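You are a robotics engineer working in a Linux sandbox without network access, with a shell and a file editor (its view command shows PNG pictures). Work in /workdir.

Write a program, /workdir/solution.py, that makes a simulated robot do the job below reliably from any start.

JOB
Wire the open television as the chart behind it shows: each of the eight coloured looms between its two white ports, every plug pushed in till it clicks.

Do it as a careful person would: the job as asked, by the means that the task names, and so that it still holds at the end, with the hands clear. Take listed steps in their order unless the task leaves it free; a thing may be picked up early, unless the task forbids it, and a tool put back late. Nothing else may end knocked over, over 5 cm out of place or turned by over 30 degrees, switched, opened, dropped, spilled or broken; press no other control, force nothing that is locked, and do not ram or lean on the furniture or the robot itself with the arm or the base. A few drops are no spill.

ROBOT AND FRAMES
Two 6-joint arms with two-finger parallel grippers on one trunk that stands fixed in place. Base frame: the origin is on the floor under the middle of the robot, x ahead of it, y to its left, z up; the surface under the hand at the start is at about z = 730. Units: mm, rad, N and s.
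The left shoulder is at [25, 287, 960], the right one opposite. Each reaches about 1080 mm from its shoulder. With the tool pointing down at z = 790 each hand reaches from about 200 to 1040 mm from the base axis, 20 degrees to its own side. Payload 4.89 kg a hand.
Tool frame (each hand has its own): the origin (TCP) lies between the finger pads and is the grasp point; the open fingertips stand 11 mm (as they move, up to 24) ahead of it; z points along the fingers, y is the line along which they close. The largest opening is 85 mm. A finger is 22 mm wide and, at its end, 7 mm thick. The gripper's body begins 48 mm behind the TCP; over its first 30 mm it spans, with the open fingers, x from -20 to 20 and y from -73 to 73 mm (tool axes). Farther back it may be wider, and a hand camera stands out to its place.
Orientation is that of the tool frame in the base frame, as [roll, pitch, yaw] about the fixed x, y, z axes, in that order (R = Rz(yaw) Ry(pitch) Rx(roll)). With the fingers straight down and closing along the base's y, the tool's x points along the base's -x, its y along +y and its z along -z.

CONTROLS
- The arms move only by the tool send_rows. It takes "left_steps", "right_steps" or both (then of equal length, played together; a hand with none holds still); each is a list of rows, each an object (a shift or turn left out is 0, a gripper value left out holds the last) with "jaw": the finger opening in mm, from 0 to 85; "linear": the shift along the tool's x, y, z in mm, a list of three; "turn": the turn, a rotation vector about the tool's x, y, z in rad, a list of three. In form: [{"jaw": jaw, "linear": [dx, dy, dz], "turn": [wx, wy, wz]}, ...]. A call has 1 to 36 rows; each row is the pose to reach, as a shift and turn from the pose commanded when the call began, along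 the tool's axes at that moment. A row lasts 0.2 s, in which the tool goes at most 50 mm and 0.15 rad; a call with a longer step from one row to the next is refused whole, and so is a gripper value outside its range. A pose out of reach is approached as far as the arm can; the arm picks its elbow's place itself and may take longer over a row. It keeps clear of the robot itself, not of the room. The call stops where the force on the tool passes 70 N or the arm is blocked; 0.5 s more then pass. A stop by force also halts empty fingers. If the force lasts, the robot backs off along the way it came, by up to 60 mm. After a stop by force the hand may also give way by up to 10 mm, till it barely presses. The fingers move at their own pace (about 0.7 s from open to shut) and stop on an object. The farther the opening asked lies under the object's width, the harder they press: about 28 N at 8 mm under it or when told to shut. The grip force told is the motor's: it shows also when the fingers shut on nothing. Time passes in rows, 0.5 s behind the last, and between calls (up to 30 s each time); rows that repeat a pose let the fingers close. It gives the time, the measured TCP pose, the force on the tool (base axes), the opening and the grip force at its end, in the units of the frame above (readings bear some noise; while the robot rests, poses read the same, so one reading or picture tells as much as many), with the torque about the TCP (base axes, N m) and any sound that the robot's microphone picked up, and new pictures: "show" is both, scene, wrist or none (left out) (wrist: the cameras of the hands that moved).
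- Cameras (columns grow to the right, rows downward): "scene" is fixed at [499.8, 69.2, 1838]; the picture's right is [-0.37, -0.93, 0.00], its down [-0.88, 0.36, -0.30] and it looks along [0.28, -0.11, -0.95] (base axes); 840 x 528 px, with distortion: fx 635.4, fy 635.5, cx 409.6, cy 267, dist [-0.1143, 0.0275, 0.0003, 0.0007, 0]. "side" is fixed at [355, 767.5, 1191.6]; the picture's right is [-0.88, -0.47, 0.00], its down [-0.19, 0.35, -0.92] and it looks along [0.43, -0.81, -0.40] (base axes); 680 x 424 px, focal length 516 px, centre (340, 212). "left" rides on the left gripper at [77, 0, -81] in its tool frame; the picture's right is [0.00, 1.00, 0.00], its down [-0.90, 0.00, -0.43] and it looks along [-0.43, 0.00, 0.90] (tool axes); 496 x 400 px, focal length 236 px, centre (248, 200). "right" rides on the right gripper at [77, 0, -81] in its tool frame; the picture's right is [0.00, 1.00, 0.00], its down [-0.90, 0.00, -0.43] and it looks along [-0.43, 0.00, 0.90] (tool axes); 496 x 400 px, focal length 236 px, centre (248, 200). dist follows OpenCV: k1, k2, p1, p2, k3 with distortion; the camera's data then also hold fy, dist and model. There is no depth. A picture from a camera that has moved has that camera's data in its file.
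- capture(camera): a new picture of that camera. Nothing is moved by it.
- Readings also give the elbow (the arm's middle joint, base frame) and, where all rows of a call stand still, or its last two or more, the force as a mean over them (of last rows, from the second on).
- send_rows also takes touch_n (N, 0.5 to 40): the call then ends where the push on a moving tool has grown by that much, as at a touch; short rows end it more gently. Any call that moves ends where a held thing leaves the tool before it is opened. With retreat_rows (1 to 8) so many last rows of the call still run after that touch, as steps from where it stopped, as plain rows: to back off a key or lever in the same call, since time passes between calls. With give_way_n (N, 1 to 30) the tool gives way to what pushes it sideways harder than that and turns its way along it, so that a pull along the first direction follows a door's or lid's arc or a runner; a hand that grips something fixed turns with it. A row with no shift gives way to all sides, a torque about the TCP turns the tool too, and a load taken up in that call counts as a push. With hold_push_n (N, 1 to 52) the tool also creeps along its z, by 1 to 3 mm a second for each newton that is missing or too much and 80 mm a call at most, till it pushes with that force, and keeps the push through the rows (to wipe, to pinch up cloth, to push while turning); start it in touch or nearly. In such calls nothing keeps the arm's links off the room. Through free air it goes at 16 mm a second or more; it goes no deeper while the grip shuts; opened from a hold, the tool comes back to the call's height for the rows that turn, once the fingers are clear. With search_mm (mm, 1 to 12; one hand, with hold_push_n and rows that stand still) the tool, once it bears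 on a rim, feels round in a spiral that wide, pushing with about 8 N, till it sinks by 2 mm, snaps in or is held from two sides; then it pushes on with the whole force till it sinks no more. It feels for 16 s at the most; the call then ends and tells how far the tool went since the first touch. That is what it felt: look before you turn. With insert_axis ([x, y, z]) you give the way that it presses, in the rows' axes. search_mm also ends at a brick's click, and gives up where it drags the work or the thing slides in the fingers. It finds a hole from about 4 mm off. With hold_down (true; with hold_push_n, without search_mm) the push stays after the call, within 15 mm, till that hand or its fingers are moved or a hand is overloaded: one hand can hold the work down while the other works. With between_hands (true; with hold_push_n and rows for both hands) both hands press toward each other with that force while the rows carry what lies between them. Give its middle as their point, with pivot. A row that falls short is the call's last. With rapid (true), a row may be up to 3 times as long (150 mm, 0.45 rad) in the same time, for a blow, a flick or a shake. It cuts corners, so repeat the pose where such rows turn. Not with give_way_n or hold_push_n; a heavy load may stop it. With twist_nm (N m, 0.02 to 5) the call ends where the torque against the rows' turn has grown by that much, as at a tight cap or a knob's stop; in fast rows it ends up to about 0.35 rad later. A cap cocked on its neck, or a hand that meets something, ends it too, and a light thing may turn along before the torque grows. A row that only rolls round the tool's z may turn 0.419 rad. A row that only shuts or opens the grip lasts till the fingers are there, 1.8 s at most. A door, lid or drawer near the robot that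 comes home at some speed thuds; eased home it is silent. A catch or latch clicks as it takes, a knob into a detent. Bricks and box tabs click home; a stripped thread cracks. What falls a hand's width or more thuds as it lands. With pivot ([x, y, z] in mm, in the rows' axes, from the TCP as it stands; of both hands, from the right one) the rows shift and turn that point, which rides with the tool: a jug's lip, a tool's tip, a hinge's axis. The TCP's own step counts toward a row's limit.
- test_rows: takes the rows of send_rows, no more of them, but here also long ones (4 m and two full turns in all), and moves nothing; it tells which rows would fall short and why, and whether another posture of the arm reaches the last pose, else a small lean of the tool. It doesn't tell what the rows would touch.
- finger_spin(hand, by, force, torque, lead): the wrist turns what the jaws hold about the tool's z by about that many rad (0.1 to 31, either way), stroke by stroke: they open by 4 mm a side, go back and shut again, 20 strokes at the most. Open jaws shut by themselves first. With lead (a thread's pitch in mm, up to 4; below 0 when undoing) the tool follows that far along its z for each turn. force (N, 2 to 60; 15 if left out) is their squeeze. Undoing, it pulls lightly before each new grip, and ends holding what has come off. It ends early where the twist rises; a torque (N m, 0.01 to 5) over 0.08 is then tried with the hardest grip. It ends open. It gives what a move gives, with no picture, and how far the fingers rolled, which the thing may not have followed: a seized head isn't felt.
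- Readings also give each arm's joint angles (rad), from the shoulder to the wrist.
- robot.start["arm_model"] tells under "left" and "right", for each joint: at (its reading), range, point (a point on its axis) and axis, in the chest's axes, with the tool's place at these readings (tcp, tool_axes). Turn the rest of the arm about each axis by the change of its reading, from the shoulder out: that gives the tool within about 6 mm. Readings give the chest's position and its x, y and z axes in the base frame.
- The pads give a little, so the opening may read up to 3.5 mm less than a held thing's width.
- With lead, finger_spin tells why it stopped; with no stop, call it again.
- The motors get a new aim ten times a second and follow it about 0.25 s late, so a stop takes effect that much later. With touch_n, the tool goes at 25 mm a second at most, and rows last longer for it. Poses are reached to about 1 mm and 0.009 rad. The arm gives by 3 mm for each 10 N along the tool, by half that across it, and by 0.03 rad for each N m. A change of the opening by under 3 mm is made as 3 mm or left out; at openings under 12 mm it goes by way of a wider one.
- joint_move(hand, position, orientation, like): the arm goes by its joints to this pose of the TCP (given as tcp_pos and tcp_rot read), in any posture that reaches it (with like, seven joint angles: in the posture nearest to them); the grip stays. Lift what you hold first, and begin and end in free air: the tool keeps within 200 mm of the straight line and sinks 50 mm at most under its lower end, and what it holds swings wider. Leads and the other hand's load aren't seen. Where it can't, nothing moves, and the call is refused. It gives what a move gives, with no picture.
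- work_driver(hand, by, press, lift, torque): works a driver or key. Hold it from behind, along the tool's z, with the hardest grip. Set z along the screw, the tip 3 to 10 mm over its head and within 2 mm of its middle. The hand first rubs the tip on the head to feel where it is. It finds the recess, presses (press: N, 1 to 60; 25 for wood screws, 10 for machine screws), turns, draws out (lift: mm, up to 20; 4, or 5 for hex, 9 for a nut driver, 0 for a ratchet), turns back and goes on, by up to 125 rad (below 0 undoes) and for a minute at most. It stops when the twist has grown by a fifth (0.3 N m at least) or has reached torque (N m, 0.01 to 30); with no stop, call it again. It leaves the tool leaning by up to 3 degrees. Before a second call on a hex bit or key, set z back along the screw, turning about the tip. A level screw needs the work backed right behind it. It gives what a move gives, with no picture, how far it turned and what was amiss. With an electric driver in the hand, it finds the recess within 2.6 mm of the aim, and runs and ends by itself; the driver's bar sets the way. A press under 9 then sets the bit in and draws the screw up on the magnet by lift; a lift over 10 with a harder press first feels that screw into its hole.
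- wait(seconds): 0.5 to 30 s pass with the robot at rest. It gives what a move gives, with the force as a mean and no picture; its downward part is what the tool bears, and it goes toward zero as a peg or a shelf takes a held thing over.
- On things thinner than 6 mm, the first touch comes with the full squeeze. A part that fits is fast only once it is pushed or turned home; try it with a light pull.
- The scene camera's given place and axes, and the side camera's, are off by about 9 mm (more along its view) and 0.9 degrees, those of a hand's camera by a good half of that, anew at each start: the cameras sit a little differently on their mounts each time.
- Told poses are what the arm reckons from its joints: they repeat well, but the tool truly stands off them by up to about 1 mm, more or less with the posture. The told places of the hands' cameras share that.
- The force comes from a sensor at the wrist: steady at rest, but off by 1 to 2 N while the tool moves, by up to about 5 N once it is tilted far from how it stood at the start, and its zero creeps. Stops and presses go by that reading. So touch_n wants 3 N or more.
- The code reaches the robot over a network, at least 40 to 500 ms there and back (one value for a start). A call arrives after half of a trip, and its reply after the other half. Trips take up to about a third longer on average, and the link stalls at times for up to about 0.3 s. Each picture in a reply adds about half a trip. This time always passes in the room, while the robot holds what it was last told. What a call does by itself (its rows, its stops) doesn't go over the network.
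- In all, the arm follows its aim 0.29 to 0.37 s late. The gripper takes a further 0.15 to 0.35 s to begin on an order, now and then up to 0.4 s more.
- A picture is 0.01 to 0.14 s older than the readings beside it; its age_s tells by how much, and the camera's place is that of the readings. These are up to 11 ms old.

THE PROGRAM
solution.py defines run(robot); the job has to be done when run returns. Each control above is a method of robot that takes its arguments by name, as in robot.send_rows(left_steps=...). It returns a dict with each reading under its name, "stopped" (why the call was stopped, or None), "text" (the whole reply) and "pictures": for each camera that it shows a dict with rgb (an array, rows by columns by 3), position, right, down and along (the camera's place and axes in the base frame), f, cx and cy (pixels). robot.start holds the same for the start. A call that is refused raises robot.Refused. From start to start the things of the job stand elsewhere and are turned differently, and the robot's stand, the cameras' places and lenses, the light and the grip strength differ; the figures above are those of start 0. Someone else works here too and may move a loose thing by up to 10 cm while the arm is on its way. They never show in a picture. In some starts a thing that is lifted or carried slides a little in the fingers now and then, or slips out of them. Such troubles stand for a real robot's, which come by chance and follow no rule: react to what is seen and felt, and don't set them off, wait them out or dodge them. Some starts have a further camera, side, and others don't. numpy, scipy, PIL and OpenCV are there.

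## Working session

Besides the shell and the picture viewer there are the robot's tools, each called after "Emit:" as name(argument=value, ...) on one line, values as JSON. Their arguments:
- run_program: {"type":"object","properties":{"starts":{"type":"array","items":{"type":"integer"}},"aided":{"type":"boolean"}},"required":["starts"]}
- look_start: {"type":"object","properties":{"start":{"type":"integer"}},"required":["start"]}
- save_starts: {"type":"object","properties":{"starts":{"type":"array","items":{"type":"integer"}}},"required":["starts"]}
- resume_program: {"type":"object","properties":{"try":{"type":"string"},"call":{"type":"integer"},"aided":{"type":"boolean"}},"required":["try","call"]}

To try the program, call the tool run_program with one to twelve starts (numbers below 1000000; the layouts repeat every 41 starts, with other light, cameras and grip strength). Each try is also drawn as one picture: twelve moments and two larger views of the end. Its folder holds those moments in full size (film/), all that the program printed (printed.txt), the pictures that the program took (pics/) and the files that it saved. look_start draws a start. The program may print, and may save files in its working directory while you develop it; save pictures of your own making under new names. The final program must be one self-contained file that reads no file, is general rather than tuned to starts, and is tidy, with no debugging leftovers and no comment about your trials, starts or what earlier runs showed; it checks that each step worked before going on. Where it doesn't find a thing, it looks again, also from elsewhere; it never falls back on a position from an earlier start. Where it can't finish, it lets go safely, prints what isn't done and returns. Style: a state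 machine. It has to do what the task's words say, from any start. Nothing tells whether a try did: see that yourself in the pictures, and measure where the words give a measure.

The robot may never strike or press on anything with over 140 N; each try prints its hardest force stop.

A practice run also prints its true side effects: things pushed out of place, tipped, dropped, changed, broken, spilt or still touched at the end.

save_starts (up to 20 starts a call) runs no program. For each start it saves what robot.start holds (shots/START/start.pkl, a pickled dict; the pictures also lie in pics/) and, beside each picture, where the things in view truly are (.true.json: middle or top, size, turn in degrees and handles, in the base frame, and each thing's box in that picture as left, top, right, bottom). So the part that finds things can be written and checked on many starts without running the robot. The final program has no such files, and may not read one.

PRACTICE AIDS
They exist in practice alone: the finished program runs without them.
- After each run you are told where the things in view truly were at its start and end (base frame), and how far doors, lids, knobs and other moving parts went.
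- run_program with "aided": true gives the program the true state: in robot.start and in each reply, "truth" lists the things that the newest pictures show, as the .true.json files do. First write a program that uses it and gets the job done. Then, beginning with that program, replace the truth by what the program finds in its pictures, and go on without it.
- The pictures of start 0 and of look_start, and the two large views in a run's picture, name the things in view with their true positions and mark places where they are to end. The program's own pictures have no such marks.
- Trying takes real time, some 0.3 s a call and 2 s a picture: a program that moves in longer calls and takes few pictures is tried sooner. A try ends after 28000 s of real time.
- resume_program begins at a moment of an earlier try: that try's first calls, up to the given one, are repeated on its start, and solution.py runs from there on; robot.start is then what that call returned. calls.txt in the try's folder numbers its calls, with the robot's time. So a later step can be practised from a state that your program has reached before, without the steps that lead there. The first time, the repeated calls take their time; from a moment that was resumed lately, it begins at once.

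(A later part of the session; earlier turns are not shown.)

```bash
cd /workdir && ls -la && ls dev dev/parts runs && wc -l dev/parts/*.py && cat dev/parts/p0.py dev/parts/p1.py
```

```text
total 60
drwxr-xr-x  8 agent agent  4096 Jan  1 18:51 .
drwxr-xr-x 22 root  root   4096 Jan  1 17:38 ..
drwxr-xr-x  3 agent agent  4096 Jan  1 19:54 dev
drwxr-xr-x  2 agent agent  4096 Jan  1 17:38 pics
drwxr-xr-x 16 agent agent  4096 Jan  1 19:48 runs
drwxr-xr-x 42 agent agent  4096 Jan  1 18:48 shots
-rw-r--r--  1 agent agent 26182 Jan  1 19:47 solution.py
drwxr-xr-x  3 agent agent  4096 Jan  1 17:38 start0
drwxr-xr-x  2 agent agent  4096 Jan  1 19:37 v
dev:
H.npy
ba.py
base.py
cal0.pkl
e1.py
e2.py
e3.py
e4.py
e5.py
e6.py
e7.py
gauge.py
he0.pkl
he1.pkl
lib.py
meas.py
model.pkl
mos.py
parts
t1.py
t2.py
t3.py
t4.py
t5.py
t6.py
t7.py
t8.py
t9.py
tvs.npy
u.py

dev/parts:
p0.py
p1.py
p2.py
p3.py
p4.py
p5.py

runs:
003_start0
004_start0
005_start0
006_start0
007_start0
007_start41
007_start82
008_start0
009_start1
009_start13
009_start14
009_start29
009_start31
009_start5
   82 dev/parts/p0.py
  106 dev/parts/p1.py
  218 dev/parts/p2.py
  260 dev/parts/p3.py
   89 dev/parts/p4.py
  141 dev/parts/p5.py
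  896 total
"""Wire the open television: eight coloured looms, sixteen plugs.

The hand cameras are calibrated against the television itself.  From then on
a state machine surveys the looms, plans one plug at a time, picks it up,
carries it to its port and pushes it in till it clicks.

Lengths are in mm, angles in rad, forces in N.  A frame is a 4 x 4 matrix.
Unless a name says otherwise, places are given in the television's frame: its
origin is on the floor under the set's middle, x points at the chart, y left.
"""
import itertools
from collections import Counter
from dataclasses import dataclass, field
from enum import Enum, auto

import cv2
import numpy as np
from numpy.linalg import inv, norm
from scipy import ndimage, sparse
from scipy.optimize import least_squares
from scipy.sparse.csgraph import dijkstra
from scipy.spatial.transform import Rotation

# ---------------------------------------------------------------- geometry

UP = np.array([0.0, 0.0, 1.0])
FINGERS_DOWN = np.diag([-1.0, 1.0, -1.0])


def frame(position=(0, 0, 0), yaw=0.0, pitch=0.0, roll=0.0):
    result = np.eye(4)
    result[:3, :3] = Rotation.from_euler("ZYX", [yaw, pitch, roll]).as_matrix()
    result[:3, 3] = position
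    return result


def nudge(step):
    """The frame for a shift and a rotation vector, six numbers in all."""
    result = frame(step[:3])
    result[:3, :3] = Rotation.from_rotvec(step[3:]).as_matrix()
    return result


def difference(start, end):
    """The nudge, along the axes of one frame, that leads to another."""
    step = inv(start) @ end
    return np.r_[step[:3, 3], Rotation.from_matrix(step[:3, :3]).as_rotvec()]


def apply(transform, points):
    return np.asarray(points) @ transform[:3, :3].T + transform[:3, 3]


def shifted(transform, shift):
    result = transform.copy()
    result[:3, 3] += shift
    return result


def heading(angle):
    return np.array([np.cos(angle), np.sin(angle), 0.0])


def yaw_of(transform):
    return np.arctan2(transform[1, 0], transform[0, 0])


def wrap(angle):
    return (angle + np.pi) % (2 * np.pi) - np.pi


def tool_frame(position, yaw=0.0, lean=0.0, roll=0.0):
    """Fingers down.  The camera looks toward yaw; a lean points them there."""
    result = frame(position, yaw, -lean, roll)
    result[:3, :3] = result[:3, :3] @ FINGERS_DOWN
    return result


def box_corners(xs, ys, zs):
    return np.array(list(itertools.product(xs, ys, zs)), float)


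# ------------------------------------------------------- the things at hand

BENCH, PAN, BOARD, PORT_AXIS, PORT_TOP = 730.0, 760.0, 768.0, 773.6, 779.0
PORT_DEPTH = 10.3

# A plug's frame: origin in its middle, x toward its nose, z across its faces.
PLUG_REAR, PLUG_SHOULDER, PLUG_NOSE = -12.5, 5.5, 12.5
PLUG_HALF, NOSE_HALF = 5.0, 3.2

LEFTWARD, RIGHTWARD, AWAY, TOWARD = np.pi / 2, -np.pi / 2, 0.0, np.pi


@dataclass(frozen=True)
class Port:
    """The middle of a port's mouth and the way in which its plug goes in."""
    name: str
    x: float
    y: float
    inward: float

    def seat(self, short_by=0.0):
        """The frame of a plug that is home, or that far short of it."""
        back = (PLUG_SHOULDER + short_by) * heading(self.inward)
        return frame(np.array([self.x, self.y, PORT_AXIS]) - back, self.inward)


@dataclass(frozen=True)
class Loom:
    """The span lies between the middles of the two plugs."""
    name: str
    colour: tuple
    width: float
    pins: int
    span: float
    ports: tuple


# The wiring that the chart shows, in the order in which it is best done.
LOOMS = (
    Loom("green", (45, 114, 62), 12.5, 3, 265,
         (Port("SPK L", -97, 96, TOWARD), Port("MAIN", 9, -104.3, AWAY))),
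    Loom("purple", (85, 53, 110), 12.5, 3, 170,
         (Port("KEYS", -97, -176.1, TOWARD), Port("MAIN", 9, -194.1, AWAY))),
    Loom("brown", (111, 74, 52), 17, 4, 168,
         (Port("SWITCH", -97, 187.1, TOWARD), Port("POWER", 9, 150, AWAY))),
    Loom("yellow", (148, 122, 20), 12.5, 3, 170,
         (Port("SPK R", -97, -96.3, TOWARD), Port("MAIN", 9, -149.1, AWAY))),
    Loom("red", (168, 52, 48), 22, 5, 188,
         (Port("POWER", 107, 85, LEFTWARD), Port("MAIN", 107, -75, RIGHTWARD))),
    Loom("orange", (172, 94, 34), 17, 4, 188,
         (Port("POWER", 65, 85, LEFTWARD), Port("MAIN", 69, -75, RIGHTWARD))),
    Loom("pink", (210, 122, 157), 17, 4, 188,
         (Port("LIGHT", -97, 40.2, TOWARD), Port("POWER", 25, 85, LEFTWARD))),
    Loom("blue", (42, 66, 135), 22, 5, 188,
         (Port("PANEL", -97, -37.2, TOWARD), Port("MAIN", 31, -75, RIGHTWARD))),
)

# Rectangles as x from, x to, y from, y to.
CASE, PAN_AREA = (-139, 139, -226, 226), (-132, 132, -219, 219)
BOARDS = {
    "POWER": (9, 127, 85, 212), "MAIN": (9, 127, -212, -75),
    "SWITCH": (-127, -97, 162, 212), "SPK L": (-127, -97, 81, 153),
    "LIGHT": (-127, -97, 7.8, 72), "PANEL": (-127, -97, -70, -4.2),
    "SPK R": (-127, -97, -153, -81), "KEYS": (-127, -97, -211.8, -162.2),
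}
# Brackets, the chart's foot and the parts on the boards, with their heights.
FITTINGS = (
    ((-155, -139, 138, 202), 756), ((-155, -139, -202, -138), 756),
    ((139, 170, -222, 222), 756),
    ((32, 124, 110, 208), 800), ((62, 104, -182, -140), 786),
    ((76, 127, -212, -185), 782), ((-127, -97, 108, 153), 784),
    ((-127, -97, -153, -108), 784),
)
CHART_FOOT, CHART_SLOPE, CHART_HALF, CHART_TOP = 160.0, 0.28, 222.0, 1040.0
BENCH_AREA = (-190, 258, -575, 575)
BACK_WALL, RIGHT_WALL = BENCH_AREA[1], BENCH_AREA[2]


def within(rectangle, x, y, margin=0.0):
    x0, x1, y0, y1 = rectangle
    return ((x > x0 - margin) & (x < x1 + margin)
            & (y > y0 - margin) & (y < y1 + margin))


def solids():
    """The boxes that stand on the bench or the pan, each as a rectangle and
    the heights of its foot and its top."""
    for rectangle in BOARDS.values():
        yield rectangle, BOARD - 2, BOARD
    for rectangle, top in FITTINGS:
        yield rectangle, BOARD if top > PAN else BENCH, top
    for loom in LOOMS:
        half = loom.width / 2 + 1.3
        for port in loom.ports:
            corners = apply(frame((port.x, port.y, 0), port.inward),
                            [(0, -half, 0), (PORT_DEPTH, half, 0)])
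            yield np.sort(corners, axis=0).T[:2].ravel(), BOARD, PORT_TOP


SOLIDS = tuple(solids())


def floor_height(x, y):
    return np.where(within(CASE, x, y), PAN, BENCH)
```

```bash
cd /workdir && cat dev/parts/p2.py
```

```text
# ------------------------------------------------------------------- hands

JAW_OPEN = 85.0
WRIST_TURN_LIMIT = 2.98


def fingertip(jaw):
    """How far the fingertips stand ahead of the TCP."""
    return float(np.interp(jaw, [22, 30, 40, 50, 60, 85],
                           [24, 23.5, 22.4, 20.8, 18.7, 11]))


def finger_pieces(jaw):
    """Both fingers as convex sets of corners in the tool's frame."""
    inner, tip = jaw / 2, fingertip(jaw)
    sections = ((tip, 11, inner, inner + 7),
                (tip - 19, 11, inner, inner + 8.5),
                (tip - 37, 12, inner, inner + 14),
                (tip - 46, 16, inner, inner + 29),
                (-62, 20, inner * 0.6, max(inner + 29, 62)))
    for side in (-1, 1):
        rings = [box_corners((-half, half), (side * near, side * far), (z,))
                 for z, half, near, far in sections]
        for lower, upper in zip(rings, rings[1:]):
            yield np.vstack([lower, upper])


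def sample(image, pixels, blend=cv2.INTER_LINEAR):
    """An image's values at a grid of pixels; zero outside it."""
    return cv2.remap(image, np.float32(pixels), None, blend)


@dataclass
class View:
    """A picture from a hand's camera."""
    hand: "Hand"
    rgb: np.ndarray
    lens: tuple
    tool_in_base: np.ndarray
    jaw: float
    correction: np.ndarray = field(default_factory=lambda: np.eye(4))

    def __post_init__(self):
        """Mask what the fingers leave in sight."""
        self.clear = np.zeros(self.rgb.shape[:2], np.uint8)
        self.clear[2:-2, 2:-2] = 255
        for piece in finger_pieces(self.jaw):
            self.paint(self.clear, apply(inv(self.hand.mount), piece), 0)

    @property
    def tool(self):
        return self.hand.base_to_tv @ self.tool_in_base @ self.correction

    @property
    def camera(self):
        return self.tool @ self.hand.mount

    def pixels(self, points_in_camera):
        """Column and row, with the first pixel's middle at 0, 0."""
        f, cx, cy = self.lens
        depth = np.maximum(points_in_camera[..., 2:], 1.0)
        return f * points_in_camera[..., :2] / depth + (cx - 0.5, cy - 0.5)

    def project(self, points):
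        return self.pixels(apply(inv(self.camera), points))

    def locate(self, pixel, height):
        """The point at this height that a pixel shows."""
        f, cx, cy = self.lens
        camera = self.camera
        ray = camera[:3, :3] @ (pixel[0] + 0.5 - cx, pixel[1] + 0.5 - cy, f)
        return camera[:3, 3] + ray * (height - camera[2, 3]) / ray[2]

    def paint(self, image, corners, value):
        """Fill the outline of a convex body given in the camera's frame."""
        ahead = corners[:, 2] > 5
        cuts = [a + (b - a) * (5 - a[2]) / (b[2] - a[2])
                for a in corners[ahead] for b in corners[~ahead]]
        if ahead.any():
            outline = self.pixels(np.vstack([corners[ahead], *cuts]))
            cv2.fillConvexPoly(image, cv2.convexHull(np.int32(outline * 8)),
                               value, shift=3)

    def read(self, image, points, blend=cv2.INTER_LINEAR):
        """What an image of this view holds where the points appear."""
        spots = self.project(points)
        if spots.ndim == 3:
            return sample(image, spots, blend)
        return sample(image, spots[None], blend)[0]

    def shows(self, points):
        return self.read(self.clear, points) > 250


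class Hand:
    """One arm with its gripper and camera."""

    def __init__(self, robot, side):
        self.robot, self.side = robot, side
        self.sign = 1 if side == "left" else -1
        self.base_to_tv = np.eye(4)
        self.gain = np.ones(3, np.float32)
        self.note(robot.start)
        self.rest_force = self.force
        picture = robot.start["pictures"][side]
        camera = frame(picture["position"])
        axes = [picture[name] for name in ("right", "down", "along")]
        camera[:3, :3] = Rotation.from_matrix(np.transpose(axes)).as_matrix()
        self.mount = self.told_mount = inv(self.tool_in_base) @ camera
        self.measure_links(robot.start)

    def measure_links(self, start):
        model = start["arm_model"][self.side]
        points, across = np.array(model["point"]), np.array(model["axis"][1])
        flat = points - np.outer(points @ across, across)
        self.shoulder = points[0] + start["chest position"]
        self.arm_length = norm(flat[3] - flat[1]) + norm(flat[4] - flat[3])
        self.wrist_offset = abs((points[6] - points[0]) @ across)
        to_tcp = np.array(model["tcp"]) - points[5]
        self.wrist_length = abs(to_tcp @ model["axis"][5])
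        self.hand_length = abs(to_tcp @ model["axis"][6])

    def note(self, reply):
        roll, pitch, yaw = reply[self.side + "_tcp_rot"]
        self.tool_in_base = frame(reply[self.side + "_tcp_pos"], yaw, pitch, roll)
        self.jaw = reply[self.side + "_gripper_width"]
        self.force = self.base_to_tv[:3, :3] @ reply[self.side + "_contact_force"]
        self.stopped = reply["stopped"]
        self.heard = str(reply.get("heard", ""))

    @property
    def tool(self):
        return self.base_to_tv @ self.tool_in_base

    @property
    def load(self):
        return self.force - self.rest_force

    def posture(self, tool):
        """For a tool frame: the reach to spare, the bearing of the arm's
        plane, the turn of the last joint and the middles of the wrist's
        three housings."""
        shoulder = apply(self.base_to_tv, self.shoulder)
        wrist = tool[:3, 3] - self.hand_length * tool[:3, 2] - shoulder
        sine = min(1.0, self.wrist_offset / np.hypot(wrist[0], wrist[1]))
        bearing = np.arctan2(wrist[1], wrist[0]) + self.sign * np.arcsin(sine)
        across = heading(bearing + np.pi / 2)
        link = np.cross(tool[:3, 2], across)
        link /= norm(link)
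        inner = wrist - self.wrist_length * link
        forearm_end = inner + self.sign * self.wrist_offset * across
        turn = np.arctan2(link @ -tool[:3, 1], link @ -tool[:3, 0])
        return (self.arm_length - norm(forearm_end), bearing, turn,
                shoulder + [wrist, inner, forearm_end])

    def reaches(self, tool, spare=4.0):
        slack, _, turn, _ = self.posture(tool)
        return slack >= spare and abs(turn) < WRIST_TURN_LIMIT

    def within_reach(self, tool):
        """The tool frame, drawn toward the shoulder as far as need be."""
        for _ in range(3):
            slack, bearing, _, _ = self.posture(tool)
            if slack < 2:
                tool = shifted(tool, (slack - 2) * heading(bearing))
        return tool

    def coordinates(self, tool):
        """Position, yaw, lean and roll; the yaw counts the wrist's turns."""
        _, bearing, turn, _ = self.posture(tool)
        upright = Rotation.from_matrix(tool[:3, :3] @ FINGERS_DOWN)
        yaw, pitch, roll = upright.as_euler("ZYX")
        yaw = bearing + turn + wrap(yaw - bearing - turn)
        return np.r_[tool[:3, 3], yaw, -pitch, roll]

    def path(self, waypoints, step):
        """The tool frames of the rows that lead through the waypoints."""
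        stations = [self.coordinates(tool) for tool in [self.tool, *waypoints]]
        for start, end in zip(stations, stations[1:]):
            change = end - start
            count = max(norm(change[:3]) / step, norm(change[3:]) / 0.135, 1)
            for share in np.linspace(0, 1, int(np.ceil(count)) + 1)[1:]:
                now = start + share * change
                yield self.within_reach(tool_frame(now[:3], *now[3:]))

    def move(self, *waypoints, step=42.0, jaw=None, hold=0, **options):
        """Go through the waypoints; False if the robot stopped on the way."""
        pending = list(self.path(waypoints, step))
        pending += [pending[-1]] * hold
        while pending:
            rows = []
            while pending and len(rows) < 36:
                change = difference(self.tool, pending[0])
                if rows and norm(change[3:]) > 2.9:
                    break
                pending.pop(0)
                rows.append({"linear": change[:3].tolist(),
                             "turn": change[3:].tolist()})
            if jaw is not None:
                rows[0]["jaw"] = float(jaw)
            if not self.send(rows, **options):
                return False
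        return True

    def send(self, rows, **options):
        self.note(self.robot.send_rows(**{self.side + "_steps": rows}, **options))
        return not self.stopped

    def set_jaw(self, jaw):
        self.send([{"jaw": float(jaw)}] * 4)

    def look(self):
        picture = self.robot.capture(camera=self.side)["pictures"][self.side]
        return View(self, np.float32(picture["rgb"]),
                    (picture["f"], picture["cx"], picture["cy"]),
                    self.tool_in_base, self.jaw)
```

```bash
cd /workdir && cat dev/parts/p3.py dev/e7.py
```

```text
# ---------------------------------------------------- fitting edge models

RISING, FALLING, ANY, OUTLINE = range(4)


class Edges:
    """Points along the edges of a model.  Each has its edge's direction, the
    direction across it, and the kind of change that is expected that way."""

    def __init__(self):
        self.parts = []

    def add(self, start, end, across, kind, facing=UP, spacing=2.0):
        """The edge shows to a camera on the side that it is facing."""
        start, end = np.asarray(start, float), np.asarray(end, float)
        length = norm(end - start)
        for share in np.linspace(0, 1, max(2, int(length / spacing) + 1)):
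            self.parts.append((start + share * (end - start),
                               (end - start) / length, across, facing, kind))

    def close(self):
        columns = [np.array(column) for column in zip(*self.parts)]
        self.points, self.along, self.across, self.facing, self.kind = columns
        return self


@dataclass
class Matches:
    """Model points, and the lines in a picture on which they should lie."""
    view: View
    points: np.ndarray
    normals: np.ndarray
    targets: np.ndarray
    sought: int

    def misses(self, model_to_camera):
        pixels = self.view.pixels(apply(model_to_camera, self.points))
        return np.sum((pixels - self.targets) * self.normals, axis=1)

    def share_met(self, model_to_camera, tolerance=0.8):
        met = np.abs(self.misses(model_to_camera)) < tolerance
        return met.sum() / max(self.sought, 1)


def match_edges(view, edges, visible, model_to_camera, reach, likeness=None):
    """Seek each visible edge point up to reach pixels across its edge."""
    def pixels(points):
        return view.pixels(apply(model_to_camera, points))

    spots = pixels(edges.points)
    along = pixels(edges.points + 0.1 * edges.along) - spots
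    along /= norm(along, axis=1, keepdims=True) + 1e-9
    normals = along[:, ::-1] * (1, -1)
    across = pixels(edges.points + 0.1 * edges.across) - spots
    normals *= np.sign(np.sum(normals * across, axis=1, keepdims=True))
    points, kind = edges.points[visible], edges.kind[visible, None]
    spots, along, normals = spots[visible], along[visible], normals[visible]
    if not visible.any():
        return Matches(view, points, normals, spots, 0)

    offsets = np.arange(-reach - 1, reach + 1.01, 0.25)
    lines = spots[:, None] + offsets[:, None] * normals[:, None]
    profile = np.mean([sample(view.rgb, lines + side * along[:, None])
                       for side in (-1, 0, 1)], axis=0)
    change, offsets = profile[:, 4:] - profile[:, :-4], offsets[2:-2]
    brighter = change @ (0.3, 0.5, 0.2)
    strength = np.select([kind == RISING, kind == FALLING],
                         [brighter, -brighter], norm(change, axis=2) / 1.5)
    merit = strength * np.exp(-0.5 * (offsets / reach) ** 2)
    if likeness is not None:
        lines, step = lines[:, 2:-2], 1.5 * normals[:, None]
        inside, outside = (sample(likeness, lines + side * step)
                           for side in (1, -1))
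        merit *= np.where(kind == OUTLINE, np.maximum(inside - outside, 0), 1)
    peak = np.zeros(strength.shape, bool)
    peak[:, 1:-1] = ((strength[:, 1:-1] >= strength[:, :-2])
                     & (strength[:, 1:-1] > strength[:, 2:]))
    merit = np.where(peak, merit, 0)
    best = merit.argmax(axis=1)[:, None]
    height = np.take_along_axis(strength, best, axis=1)
    weight = (np.maximum(strength - 0.6 * height, 0)
              * (np.abs(offsets - offsets[best]) < 1.3))
    offset = (weight * offsets).sum(axis=1) / (weight.sum(axis=1) + 1e-9)
    found = merit.max(axis=1) > 5
    targets = spots + offset[:, None] * normals
    return Matches(view, points[found], normals[found], targets[found],
                   len(points))


def solve_step(misses, slack, scale):
    """The nudge that best meets the edges; slack is its expected size."""
    step, slack = np.zeros(len(slack)), np.asarray(slack, float)
    for _ in range(4):
        now = misses(step)
        slopes = np.transpose([(misses(step + 1e-3 * change) - now) / 1e-3
                               for change in np.diag(slack)])
        weight = 1 / (scale ** 2 + now ** 2) / (1 + (now / 3 / scale) ** 2)
        normal = slopes.T @ (slopes * weight[:, None]) + np.eye(len(slack))
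        pull = slopes.T @ (weight * now) + step / slack
        step = step - slack * np.linalg.solve(normal, pull)
    return step


# ------------------------------------------------ finding the television

def television_edges():
    edges = Edges()
    for name, (x0, x1, y0, y1) in BOARDS.items():
        if name.startswith("SPK"):
            continue
        for start, end, inward in (((x0, y0 + 4), (x0, y1 - 4), AWAY),
                                   ((x1, y0 + 4), (x1, y1 - 4), TOWARD),
                                   ((x0 + 4, y0), (x1 - 4, y0), LEFTWARD),
                                   ((x0 + 4, y1), (x1 - 4, y1), RIGHTWARD)):
            if start[0] < 100:
                edges.add((*start, BOARD), (*end, BOARD), heading(inward), ANY,
                          heading(inward) + 0.02 * UP, spacing=6)
    for loom in LOOMS:
        for port in loom.ports:
            add_port_edges(edges, port, loom.width)
    return edges.close()


def add_port_edges(edges, port, width):
    place = frame((port.x, port.y, BOARD), port.inward)
    inward, left = place[:3, 0], place[:3, 1]
    mouth, half, top = width / 2 - 0.75, width / 2 + 1.27, PORT_TOP - BOARD

    def add(start, end, across, kind, facing):
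        edges.add(apply(place, start), apply(place, end), across, kind, facing)

    open_side = -inward - 0.4 * UP
    add((0, 1 - mouth, 1.85), (0, mouth - 1, 1.85), UP, FALLING, open_side)
    add((0, 1 - mouth, 9.7), (0, mouth - 1, 9.7), -UP, FALLING, open_side)
    add((0.94, 2 - half, top), (0.94, half - 2, top), inward, RISING,
        inward - 0.3 * UP)
    for side in (-1, 1):
        add((0, side * mouth, 3.3), (0, side * mouth, 8.2), -side * left,
            FALLING, open_side)
    if port.name == "LIGHT":
        return
    back = PORT_DEPTH - 0.94
    add((back, 2 - half, top), (back, half - 2, top), -inward, RISING,
        -inward - 0.6 * UP)
    for side in (-1, 1):
        y = side * (half - 0.94)
        add((2, y, top), (PORT_DEPTH - 2, y, top), -side * left, RISING,
            -side * left - 0.6 * UP)


TELEVISION = television_edges()


def chroma(rgb):
    logs = np.log(rgb + 4.0)
    return logs[..., :2] - logs[..., 1:]


def find_boards(view, area, yaws):
    """The place of the orange and green boards within an area, as a frame,
    and the share of their faces that was seen there."""
    cell = 2.5
    xs, ys = np.arange(*area[:2], cell), np.arange(*area[2:], cell)
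    x, y = np.meshgrid(xs, ys, indexing="ij")
    points = np.dstack([x, y, np.full_like(x, BOARD)])
    red, green = np.moveaxis(chroma(view.read(view.rgb, points)), -1, 0)
    free = view.shows(points)
    seen = {("POWER", "SWITCH"): free & (red > 0.15) & (green > 0.35),
            ("MAIN", "PANEL"): free & (red < -0.3) & (green > 0.15)}
    rows, columns = 64, 96
    x, y = np.mgrid[-rows:rows + 1, -columns:columns + 1] * cell
    best = (-np.inf, None)
    for yaw in yaws:
        u = x * np.cos(yaw) + y * np.sin(yaw)
        v = y * np.cos(yaw) - x * np.sin(yaw)
        score = faces = 0
        for names, image in seen.items():
            face = np.any([within(BOARDS[name], u, v) for name in names], 0)
            pattern = np.where(face, 1.0, -within(CASE, u, v).astype(float))
            score += cv2.matchTemplate(np.float32(image), np.float32(pattern),
                                       cv2.TM_CCORR)
            faces += face.sum()
        i, j = np.unravel_index(score.argmax(), score.shape)
        if score[i, j] / faces > best[0]:
            best = (score[i, j] / faces,
                    frame((xs[i + rows], ys[j + columns], 0), yaw))
    return best[::-1]


def match_television(view, reach, farthest=380.0):
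    camera = view.camera
    sight = camera[:3, 3] - TELEVISION.points
    visible = ((np.sum(sight * TELEVISION.facing, axis=1) > 0)
               & (norm(sight, axis=1) < farthest)
               & view.shows(TELEVISION.points))
    return match_edges(view, TELEVISION, visible, inv(camera), reach)


def register(view, slack, reaches, farthest=380.0):
    """Correct a view's pose so that the television's edges fit it."""
    for reach in reaches:
        matches = match_television(view, reach, farthest)
        view.correction = np.eye(4)
        tool, mount = view.tool, view.hand.mount
        view.correction = nudge(solve_step(
            lambda step: matches.misses(inv(tool @ nudge(step) @ mount)),
            slack, scale=reach / 3))
    return matches


def register_widely(view):
    """Register a view whose pose may be a centimetre off."""
    trials = []
    for shift in itertools.product((0, -7, 7), (0, -7, 7), (0,)):
        view.correction = frame(shift)
        matches = register(view, [8] * 3 + [0.025] * 3, (6, 4, 3, 2, 1.5))
        trials.append((matches.share_met(inv(view.camera)), view.correction,
                       matches))
    share, view.correction, matches = max(trials, key=lambda trial: trial[0])
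    return matches, share


def calibrate(hands, sightings):
    """Solve for the cameras' mounts and the television's place at once."""
    start = hands[0].base_to_tv
    mounts = [hand.mount for hand in hands]

    def adopt(step):
        for index, hand in enumerate(hands):
            hand.base_to_tv = frame(step[:3], step[3]) @ start
            hand.mount = mounts[index] @ nudge(step[4 + 6 * index:][:6])

    def misses(step):
        adopt(step)
        return np.concatenate([seen.misses(inv(seen.view.camera))
                               for seen in sightings])

    for seen in sightings:
        seen.view.correction = np.eye(4)
    for scale in (20, 2, 0.7):
        slack = [10, 10, 0.01, 0.03] + ([6] * 3 + [0.02] * 3) * len(hands)
        adopt(solve_step(misses, slack, scale))
        start, mounts = hands[0].base_to_tv, [hand.mount for hand in hands]
    return np.median(np.abs(misses(np.zeros(len(slack)))))


def balance_white(hand, views):
    """Scale the camera's channels so that the steel pan is grey and the
    white board has a set brightness."""
    def colour(area, height):
        x, y = np.mgrid[area[0]:area[1]:3.0, area[2]:area[3]:3.0]
        points = np.dstack([x, y, np.full_like(x, height)])
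        return np.median(np.vstack([view.read(view.rgb, points)[view.shows(points)]
                                    for view in views]), axis=0)

    grey = colour((-80, -10, -190, 190), PAN)
    white = colour((-125, -110, 12, 68), BOARD)
    hand.gain = np.float32(200 / grey / np.mean(white / grey))


import pickle
N=[0]
def keep(v,tag):
    N[0]+=1
    pickle.dump(dict(side=v.hand.side,rgb=np.uint8(v.rgb),lens=v.lens,tool=v.tool_in_base,jaw=v.jaw),open('v%03d_%s.pkl'%(N[0],tag),'wb'))
def park(h):
    h.move(h.base_to_tv@tool_frame((400,h.sign*340,1060)),jaw=85)
def run(robot):
    np.set_printoptions(suppress=True,precision=3,linewidth=170)
    H=[Hand(robot,'left'),Hand(robot,'right')]
    park(H[1]); H[0].move(tool_frame((660,20,1030)),jaw=85,hold=1)
    v=H[0].look(); keep(v,'first')
    T,s=find_boards(v,(400,1200,-750,550),np.radians(np.arange(-20,21,2))); print(T[:2,3],yaw_of(T),s)
    for h in H: h.base_to_tv=inv(T)
    S=[]
    for h in H:
        views=[]
        for x,y,z,yaw,lean in [(-20,90,960,-15,10),(-60,120,890,-80,0),(-30,150,860,-140,0),(-50,110,870,60,0),(-10,130,860,0,20)]:
            h.move(tool_frame((x,y*h.sign,z),np.radians(yaw)*h.sign,np.radians(lean)),hold=1)
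            v=h.look(); keep(v,'cal'); views.append(v)
            m,s=register_widely(v); c=difference(np.eye(4),v.correction); S.append(m)
            print(h.side,m.sought,round(s,2),c,round(calibrate(H,S),2))
        balance_white(h,views)
        for y,z in [(353,950),(290,880),(420,880)]:
            h.move(tool_frame((20,y*h.sign,z),-np.pi/2*h.sign),hold=1); keep(h.look(),'survey')
        h.move(tool_frame((-30,h.sign*340,900),0),hold=1)
        h.move(tool_frame((-60,h.sign*340,815),0),hold=1); keep(h.look(),'close')
        h.move(tool_frame((70,h.sign*330,815),0,.2),hold=1); keep(h.look(),'close')
        h.move(tool_frame((0,h.sign*300,960),h.sign*.7,.3),hold=1); keep(h.look(),'room')
        park(h)
    print(inv(H[0].base_to_tv)[:2,3],yaw_of(inv(H[0].base_to_tv)),[(difference(h.told_mount,h.mount),h.gain) for h in H])
    for m in S: 
        register(m.view,[1]*3+[.004]*3,(2,1.5,1.5)); print(difference(np.eye(4),m.view.correction),end=' ')
    pickle.dump((H[0].base_to_tv,[(h.mount,h.gain) for h in H]),open('cal.pkl','wb'))
```

```bash
cd /workdir && cat dev/parts/p4.py dev/parts/p5.py dev/lib.py dev/u.py
```

```text
# ------------------------------------------------------- seeing the looms

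HIDDEN, ON_BENCH, ON_PAN = range(3)
NO_LOOM, UNSEEN = -1, -2
SHEENS = (0, 45)


def floor_image(view):
    """For each pixel, whether it shows the bench, the pan or neither."""
    image = np.full(view.clear.shape, HIDDEN, np.uint8)
    to_camera = inv(view.camera)

    def paint(corners, value):
        view.paint(image, apply(to_camera, corners), value)

    paint(box_corners(BENCH_AREA[:2], BENCH_AREA[2:], (BENCH,)), ON_BENCH)
    chart = box_corners((0, 20), (-CHART_HALF, CHART_HALF), (BENCH, CHART_TOP))
    chart[:, 0] += CHART_FOOT + CHART_SLOPE * (chart[:, 2] - BENCH)
    paint(chart, HIDDEN)
    paint(box_corners(CASE[:2], CASE[2:], (BENCH, PAN)), HIDDEN)
    paint(box_corners(PAN_AREA[:2], PAN_AREA[2:], (PAN,)), ON_PAN)
    for (x0, x1, y0, y1), foot, top in SOLIDS:
        paint(box_corners((x0 - 1, x1 + 1), (y0 - 1, y1 + 1), (foot, top)), HIDDEN)
    image[view.clear == 0] = HIDDEN
    return image


def floor_colour(rgb, floor):
    """The colour that the bare floor would have at each pixel."""
    result = np.full_like(rgb, 100)
    tint = chroma(rgb)
    shown = [kind for kind in (ON_BENCH, ON_PAN) if np.sum(floor == kind) > 300]
    for kind in sorted(shown, key=lambda kind: -np.sum(floor == kind)):
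        area = floor == kind
        bare = area & (norm(tint - np.median(tint[area], axis=0), axis=2) < 0.13)
        weighted = np.dstack([rgb * bare[..., None], bare]).astype(np.float32)
        spread = (cv2.GaussianBlur(weighted, (0, 0), 6)
                  + 0.02 * cv2.blur(weighted, (91, 91))
                  + 1e-4 * weighted.mean(axis=(0, 1)))
        colour = spread[..., :3] / (spread[..., 3:] + 1e-9)
        fresh = area | (result == 100).all(axis=2)
        result[fresh] = colour[fresh]
    return result


class Colours:
    """A view taken apart: each pixel as a blend of one loom and the floor."""

    def __init__(self, view):
        self.view, self.floor = view, floor_image(view)
        rgb = cv2.GaussianBlur(view.rgb, (0, 0), 0.7) * view.hand.gain
        ground = floor_colour(rgb, self.floor)

        def extended(colour):
            """A fourth channel asks that the shares add up to about one."""
            return np.concatenate([colour, np.full_like(colour[..., :1], 22)], -1)

        def dot(a, b):
            return np.einsum("...i,...i", a, b)

        rgb, ground = extended(rgb), extended(ground)
        gg, gp, pp = dot(ground, ground), dot(ground, rgb), dot(rgb, rgb)
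        shares, misfits = [], []
        for loom, sheen in itertools.product(LOOMS, SHEENS):
            colour = extended(np.float32(loom.colour) + sheen)
            cc, cg, cp = colour @ colour, ground @ colour, rgb @ colour
            bare = np.maximum((cc * gp - cg * cp) / (cc * gg - cg * cg), 0)
            own = np.maximum((cp - bare * cg) / cc, 0)
            share = own / (own + bare + 1e-6)
            misfit = np.sqrt(np.maximum(pp - own * cp - bare * gp, 0))
            shares.append(share)
            misfits.append(np.where(share > (0.7 if sheen else 0), misfit, np.inf))
        shares, misfits = (np.reshape(stack, (len(LOOMS), len(SHEENS), *gg.shape))
                           for stack in (shares, misfits))
        shares = np.where(misfits[:, 0] <= misfits[:, 1], shares[:, 0], shares[:, 1])
        misfits = misfits.min(axis=1)
        plain = np.sqrt(np.maximum(pp - gp * gp / gg, 0))
        coloured = (plain > 9) & (rgb[..., :3].max(axis=2) > 34)
        fits = coloured & (misfits < np.minimum(misfits.min(axis=0) + 5,
                                                0.7 * plain))
        self.shares = np.float32(shares * fits)
        best = misfits.argmin(axis=0)
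        share = np.take_along_axis(self.shares, best[None], axis=0)[0]
        self.labels = np.where(share > 0.22, best, NO_LOOM)

    def likeness(self, loom):
        return self.shares[LOOMS.index(loom)]


# ------------------------------------------------------- seeing the plugs

STRIP_FROM, STRIP_TO, STRIP_HALF = -2.3, 2.9, 0.75


def plug_boxes(loom):
    """The low and high corners of a plug's body and of its nose."""
    half = loom.width / 2
    return np.array([[(PLUG_REAR, -half, -PLUG_HALF), (PLUG_SHOULDER, half, PLUG_HALF)],
                     [(PLUG_SHOULDER, 1.5 - half, -NOSE_HALF),
                      (PLUG_NOSE, half - 1.5, NOSE_HALF)]])


def crossings(points, eye, box):
    """Whether each point's line of sight meets a box before or behind it."""
    sight = points - eye + 1e-6
    near, far = (box[0] + 0.05 - eye) / sight, (box[1] - 0.05 - eye) / sight
    enter = np.minimum(near, far).max(axis=1)
    meets = enter < np.maximum(near, far).min(axis=1)
    return meets & (enter < 1), meets & (enter >= 1)


def plug_edges(loom, eye, with_strips):
    """A plug's edges as they show from an eye, given in the plug's frame,
    and which of their points are in sight."""
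    edges, axes, boxes = Edges(), np.eye(3), plug_boxes(loom)
    for box, (i, j, k) in itertools.product(boxes, ((0, 1, 2), (1, 2, 0), (2, 0, 1))):
        for high_j, high_k in itertools.product((0, 1), (0, 1)):
            start = box[0].copy()
            start[[j, k]] = box[high_j, j], box[high_k, k]
            end = start + axes[i] * (box[1, i] - box[0, i])
            faces = axes[[j, k]] * [[2 * high_j - 1], [2 * high_k - 1]]
            facing = faces @ (eye - start) / norm(eye - start)
            if facing.max() > 0 and not 0 < facing.min() < 0.2:
                edges.add(start + axes[i], end - axes[i], -faces[facing.argmin()],
                          ANY if facing.min() > 0 else OUTLINE, spacing=1.2)
    top = np.sign(eye[2]) * PLUG_HALF
    pitch = loom.width / (loom.pins + 1)
    for y in (np.arange(loom.pins) - (loom.pins - 1) / 2) * pitch:
        if with_strips:
            for x in (STRIP_FROM, STRIP_TO):
                edges.add((x, y - 0.1, top), (x, y + 0.1, top), axes[0], ANY)
    edges.close()
    visible = np.ones(len(edges.points), bool)
    for box in boxes:
        before, behind = crossings(edges.points, eye, box)
        visible &= ~before
        edges.kind[behind] = ANY
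    x, y, z = edges.points.T
    wires = (x == PLUG_REAR) & (np.abs(y) < loom.width / 2 - 1.5) & (z * top < 0)
    return edges, visible & ~wires


def match_plug(colours, loom, plug, reach, held=False):
    view = colours.view
    eye = apply(inv(plug), view.camera[:3, 3])
    edges, visible = plug_edges(loom, eye, norm(eye) < 210 and reach <= 2)
    if not held:
        visible &= view.shows(apply(plug, edges.points))
    return match_edges(view, edges, visible, inv(view.camera) @ plug, reach,
                       colours.likeness(loom))


def fit_plug(pictures, loom, guess, slack, reaches=(3, 2, 1.5, 1.5), held=False):
    """Refine a plug's frame in one or more pictures.  Also gives the share
    of its edges that were met."""
    plug = guess
    for reach in reaches:
        found = [(match_plug(colours, loom, plug, reach, held),
                  inv(colours.view.camera)) for colours in pictures]
        plug = guess @ nudge(solve_step(
            lambda step: np.concatenate([matches.misses(camera @ guess @ nudge(step))
                                         for matches, camera in found]),
            slack, scale=reach / 2.5))
    met = sum(matches.share_met(camera @ plug) * matches.sought
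              for matches, camera in found)
    return plug, met / max(sum(matches.sought for matches, _ in found), 40)


def plug_evidence(colours, loom):
    """An image: +1 for the loom, -1 for anything else, 0 where hidden."""
    own = np.uint8(colours.likeness(loom) > 0.45)
    own = cv2.morphologyEx(own, cv2.MORPH_CLOSE, np.ones((5, 5), np.uint8))
    evidence = np.float32(own) * 2 - 1
    evidence[colours.floor == HIDDEN] *= 0.3
    evidence[colours.view.clear == 0] = 0
    return evidence


def plug_pattern(view, loom, plug, corner, size):
    """How a plug, the wires behind it and the ground around it would count."""
    body, nose = (box_corners(*box.T) for box in plug_boxes(loom))
    half = loom.width / 2
    pattern = np.zeros((size, size), np.float32)
    around = box_corners((PLUG_REAR - 3, PLUG_NOSE + 7), (-half - 3, half + 3), (-5, 5))
    wake = box_corners((PLUG_REAR - 9, PLUG_REAR), (1 - half, half - 1), (-5, 3))
    wires = np.vstack([box_corners((PLUG_REAR,), (3 - half, half - 3), (0, 2)),
                       box_corners((PLUG_REAR - 9,), (-1, 1), (-1, 1))])
    for corners, value in ((around, -0.7), (wake, 0), (wires, 0.7), (nose, 1), (body, 1)):
        outline = view.project(apply(plug, corners)) - corner
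        cv2.fillConvexPoly(pattern, cv2.convexHull(np.int32(outline * 8)), value, shift=3)
    return pattern


def seek_plug(colours, loom, spot, evidence, radius=9.0, roll=0.0):
    """The best frame for a plug that lies near a spot, and how well its
    outline agrees with the picture."""
    view = colours.view
    rest = loom.width / 2 if roll else PLUG_HALF
    middle = np.array([spot[0], spot[1], floor_height(*spot[:2]) + rest])
    scale = view.lens[0] / apply(inv(view.camera), middle)[2]
    half, play = int(34 * scale), int(radius * scale)
    centre = view.project(middle)
    size = 2 * half + 1
    area = cv2.warpAffine(evidence, np.c_[np.eye(2), half + play - centre],
                          (size + 2 * play,) * 2)
    best = (-np.inf,)
    for yaw in np.radians(np.arange(0, 360, 10)):
        pattern = plug_pattern(view, loom, frame(middle, yaw, 0, roll), centre - half, size)
        score = cv2.matchTemplate(area, pattern, cv2.TM_CCORR) / np.abs(pattern).sum()
        _, peak, _, place = cv2.minMaxLoc(score)
        best = max(best, (peak, yaw, place))
    score, yaw, place = best
    return frame(view.locate(centre + place - play, middle[2]), yaw, 0, roll), score


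def colour_agrees(view, loom, plug):
    """Whether the plain part of a plug's top has this loom's colour."""
    top = np.sign(plug[2, 2]) * PLUG_HALF
    patch = box_corners((-10.5, -8, -5.5), (-3, 0, 3), (top,))
    seen = np.median(view.read(view.rgb, apply(plug, patch)), axis=0) * view.hand.gain

    def distance(other):
        colours = np.add(other.colour, np.linspace(0, SHEENS[1], 4)[:, None])
        tint = np.arcsinh(chroma(seen) / 0.6) - np.arcsinh(chroma(colours) / 0.6)
        light = 0.5 * np.log((seen.sum() + 1) / colours.sum(axis=1))
        return norm(np.c_[tint, light], axis=1).min()

    return distance(loom) < min(map(distance, LOOMS)) + 0.08


import glob,sys,time
from u import *
src=''.join(open(f).read() for f in sorted(glob.glob('/workdir/dev/parts/p*.py')))
open('/tmp/_sol.py','w').write(src)
exec(compile(src,'/tmp/_sol.py','exec'))
np.set_printoptions(suppress=True,precision=3,linewidth=170)
class Fake:
    def __init__(s,n): s.start=load(n)
def oldview(hand,run,n):
    c=pk(run,n); r=c['rot']
    return View(hand,np.float32(c['rgb']),(c['f'],c['cx'],c['cy']),frame(c['tcp'],r[2],r[1],r[0]),c['jaw'])
def canvas(view,k=2,gamma=0.8): return np.ascontiguousarray(np.uint8(up(np.float32(np.clip(view.rgb/255,0,1)**gamma*255),k).clip(0,255)))
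def line(im,a,b,k,col): cv2.line(im,tuple(np.int32(((np.array(a)+.5)*k-.5)*8)),tuple(np.int32(((np.array(b)+.5)*k-.5)*8)),col,1,cv2.LINE_AA,3)
def wire(im,view,C,k,col=(255,255,0)):
    P=view.project(C)
    if (apply(inv(view.camera),C)[:,2]<10).any(): return
    for i in range(8):
        for b in (1,2,4):
            if not i&b: line(im,P[i],P[i|b],k,col)
def dots(im,P,k,col,r=1):
    for p in P: cv2.circle(im,tuple(np.int32(((p+.5)*k-.5)*8)),r*8,col,-1,cv2.LINE_AA,3)
def outline(im,mask,k,col):
    cs,_=cv2.findContours(up(np.uint8(mask>0),k,cv2.INTER_NEAREST),cv2.RETR_LIST,cv2.CHAIN_APPROX_NONE); cv2.drawContours(im,cs,-1,col,1)
def session(run,start):
    d=glob.glob(f'/workdir/runs/{run:03d}_start{start}')[0]
    rb=Fake(start%41 if start%41<40 else 0); H={s:Hand(rb,s) for s in ('left','right')}
    b,c=pickle.load(open(d+'/cal.pkl','rb'))
    for h,(m,g) in zip(H.values(),c): h.base_to_tv=b; h.mount=m; h.gain=g; h.robot=rb
    def view(n):
        f=glob.glob(d+'/v%03d*.pkl'%n)[0]; p=pickle.load(open(f,'rb'))
        return View(H[p['side']],np.float32(p['rgb']),p['lens'],p['tool'],p['jaw'])
    if run==9:
        balance_white(H['left'],[view(n) for n in range(2,7)]); balance_white(H['right'],[view(n) for n in range(13,18)])
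    return H,view
PAL=np.array([(0,220,0),(150,0,255),(130,70,20),(255,255,0),(255,0,0),(255,140,0),(255,160,220),(0,80,255),(40,40,40)],np.uint8)
LM={l.name:l for l in LOOMS}
def crop(view,loom,plug,size=300,txt='',mm=26,held=False):
    c=view.project(plug[:3,3]); h=int(mm*view.lens[0]/apply(inv(view.camera),plug[:3,3])[2]); k=size/(2*h)
    M=np.c_[np.eye(2)*k,size/2-c*k]; im=cv2.warpAffine(np.uint8((view.rgb/255)**.8*255),M,(size,size),flags=cv2.INTER_CUBIC)
    e,vis=plug_edges(loom,apply(inv(plug),view.camera[:3,3]),True)
    for p in view.project(apply(plug,e.points[vis])): cv2.circle(im,tuple(np.int32((M@[*p,1])*8)),8,(255,255,255),-1,cv2.LINE_AA,3)
    im=flip(im)
    for i,t in enumerate(txt.split('\n')): im=label(im,t,(3,14+15*i),s=0.42)
    return im
def rpy(T): return np.degrees(Rotation.from_matrix(T[:3,:3]).as_euler('ZYX'))
import pickle, json, numpy as np, cv2
from PIL import Image
def load(s): return pickle.load(open(f'/workdir/shots/{s}/start.pkl','rb'))
def save(name,img): Image.fromarray(np.clip(img,0,255).astype(np.uint8)).save(f'/workdir/v/{name}.png')
def up(img,k,it=cv2.INTER_CUBIC): return cv2.resize(img,None,fx=k,fy=k,interpolation=it)
def grid(ims,n):
    h=max(i.shape[0] for i in ims); w=max(i.shape[1] for i in ims)
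    rows=(len(ims)+n-1)//n
    out=np.zeros((rows*h,n*w,3),np.uint8)
    for k,i in enumerate(ims):
        if i.ndim==2: i=np.dstack([i]*3)
        out[k//n*h:k//n*h+i.shape[0],k%n*w:k%n*w+i.shape[1]]=np.clip(i,0,255)
    return out
def label(img,t,p=(4,16),c=(255,255,0),s=0.55):
    img=np.ascontiguousarray(np.clip(img,0,255).astype(np.uint8)); cv2.putText(img,str(t),p,0,s,(0,0,0),3); cv2.putText(img,str(t),p,0,s,c,1); return img
def project(c,P):
    d=np.asarray(P,float)-c['position']
    z=d@c['along']; z=np.where(z>1,z,np.nan)
    x=d@c['right']/z; y=d@c['down']/z
    if 'dist' in c:
        k1,k2,p1,p2,k3=c['dist']; r2=x*x+y*y; g=1+k1*r2+k2*r2*r2+k3*r2**3
        x,y=x*g+2*p1*x*y+p2*(r2+2*x*x), y*g+p1*(r2+2*y*y)+2*p2*x*y
    return np.stack([c['cx']+c['f']*x,c['cy']+c.get('fy',c['f'])*y],-1)
def ortho(c,x0,x1,y0,y1,z,res=1.0):
    xs=np.arange(x1,x0,-res); ys=np.arange(y1,y0,-res)
    X,Y=np.meshgrid(xs,ys,indexing='ij')
    uv=np.nan_to_num(project(c,np.stack([X,Y,np.full_like(X,z)],-1)),nan=-9).astype(np.float32)
    return cv2.remap(c['rgb'],uv[...,0],uv[...,1],cv2.INTER_CUBIC)
def pk(run,n):
    import glob
    d=glob.glob(f'/workdir/runs/{run:03d}_*')[0]
    return pickle.load(open(f'{d}/{n}.pkl','rb'))
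def flip(i): return np.ascontiguousarray(i[::-1,::-1])
```

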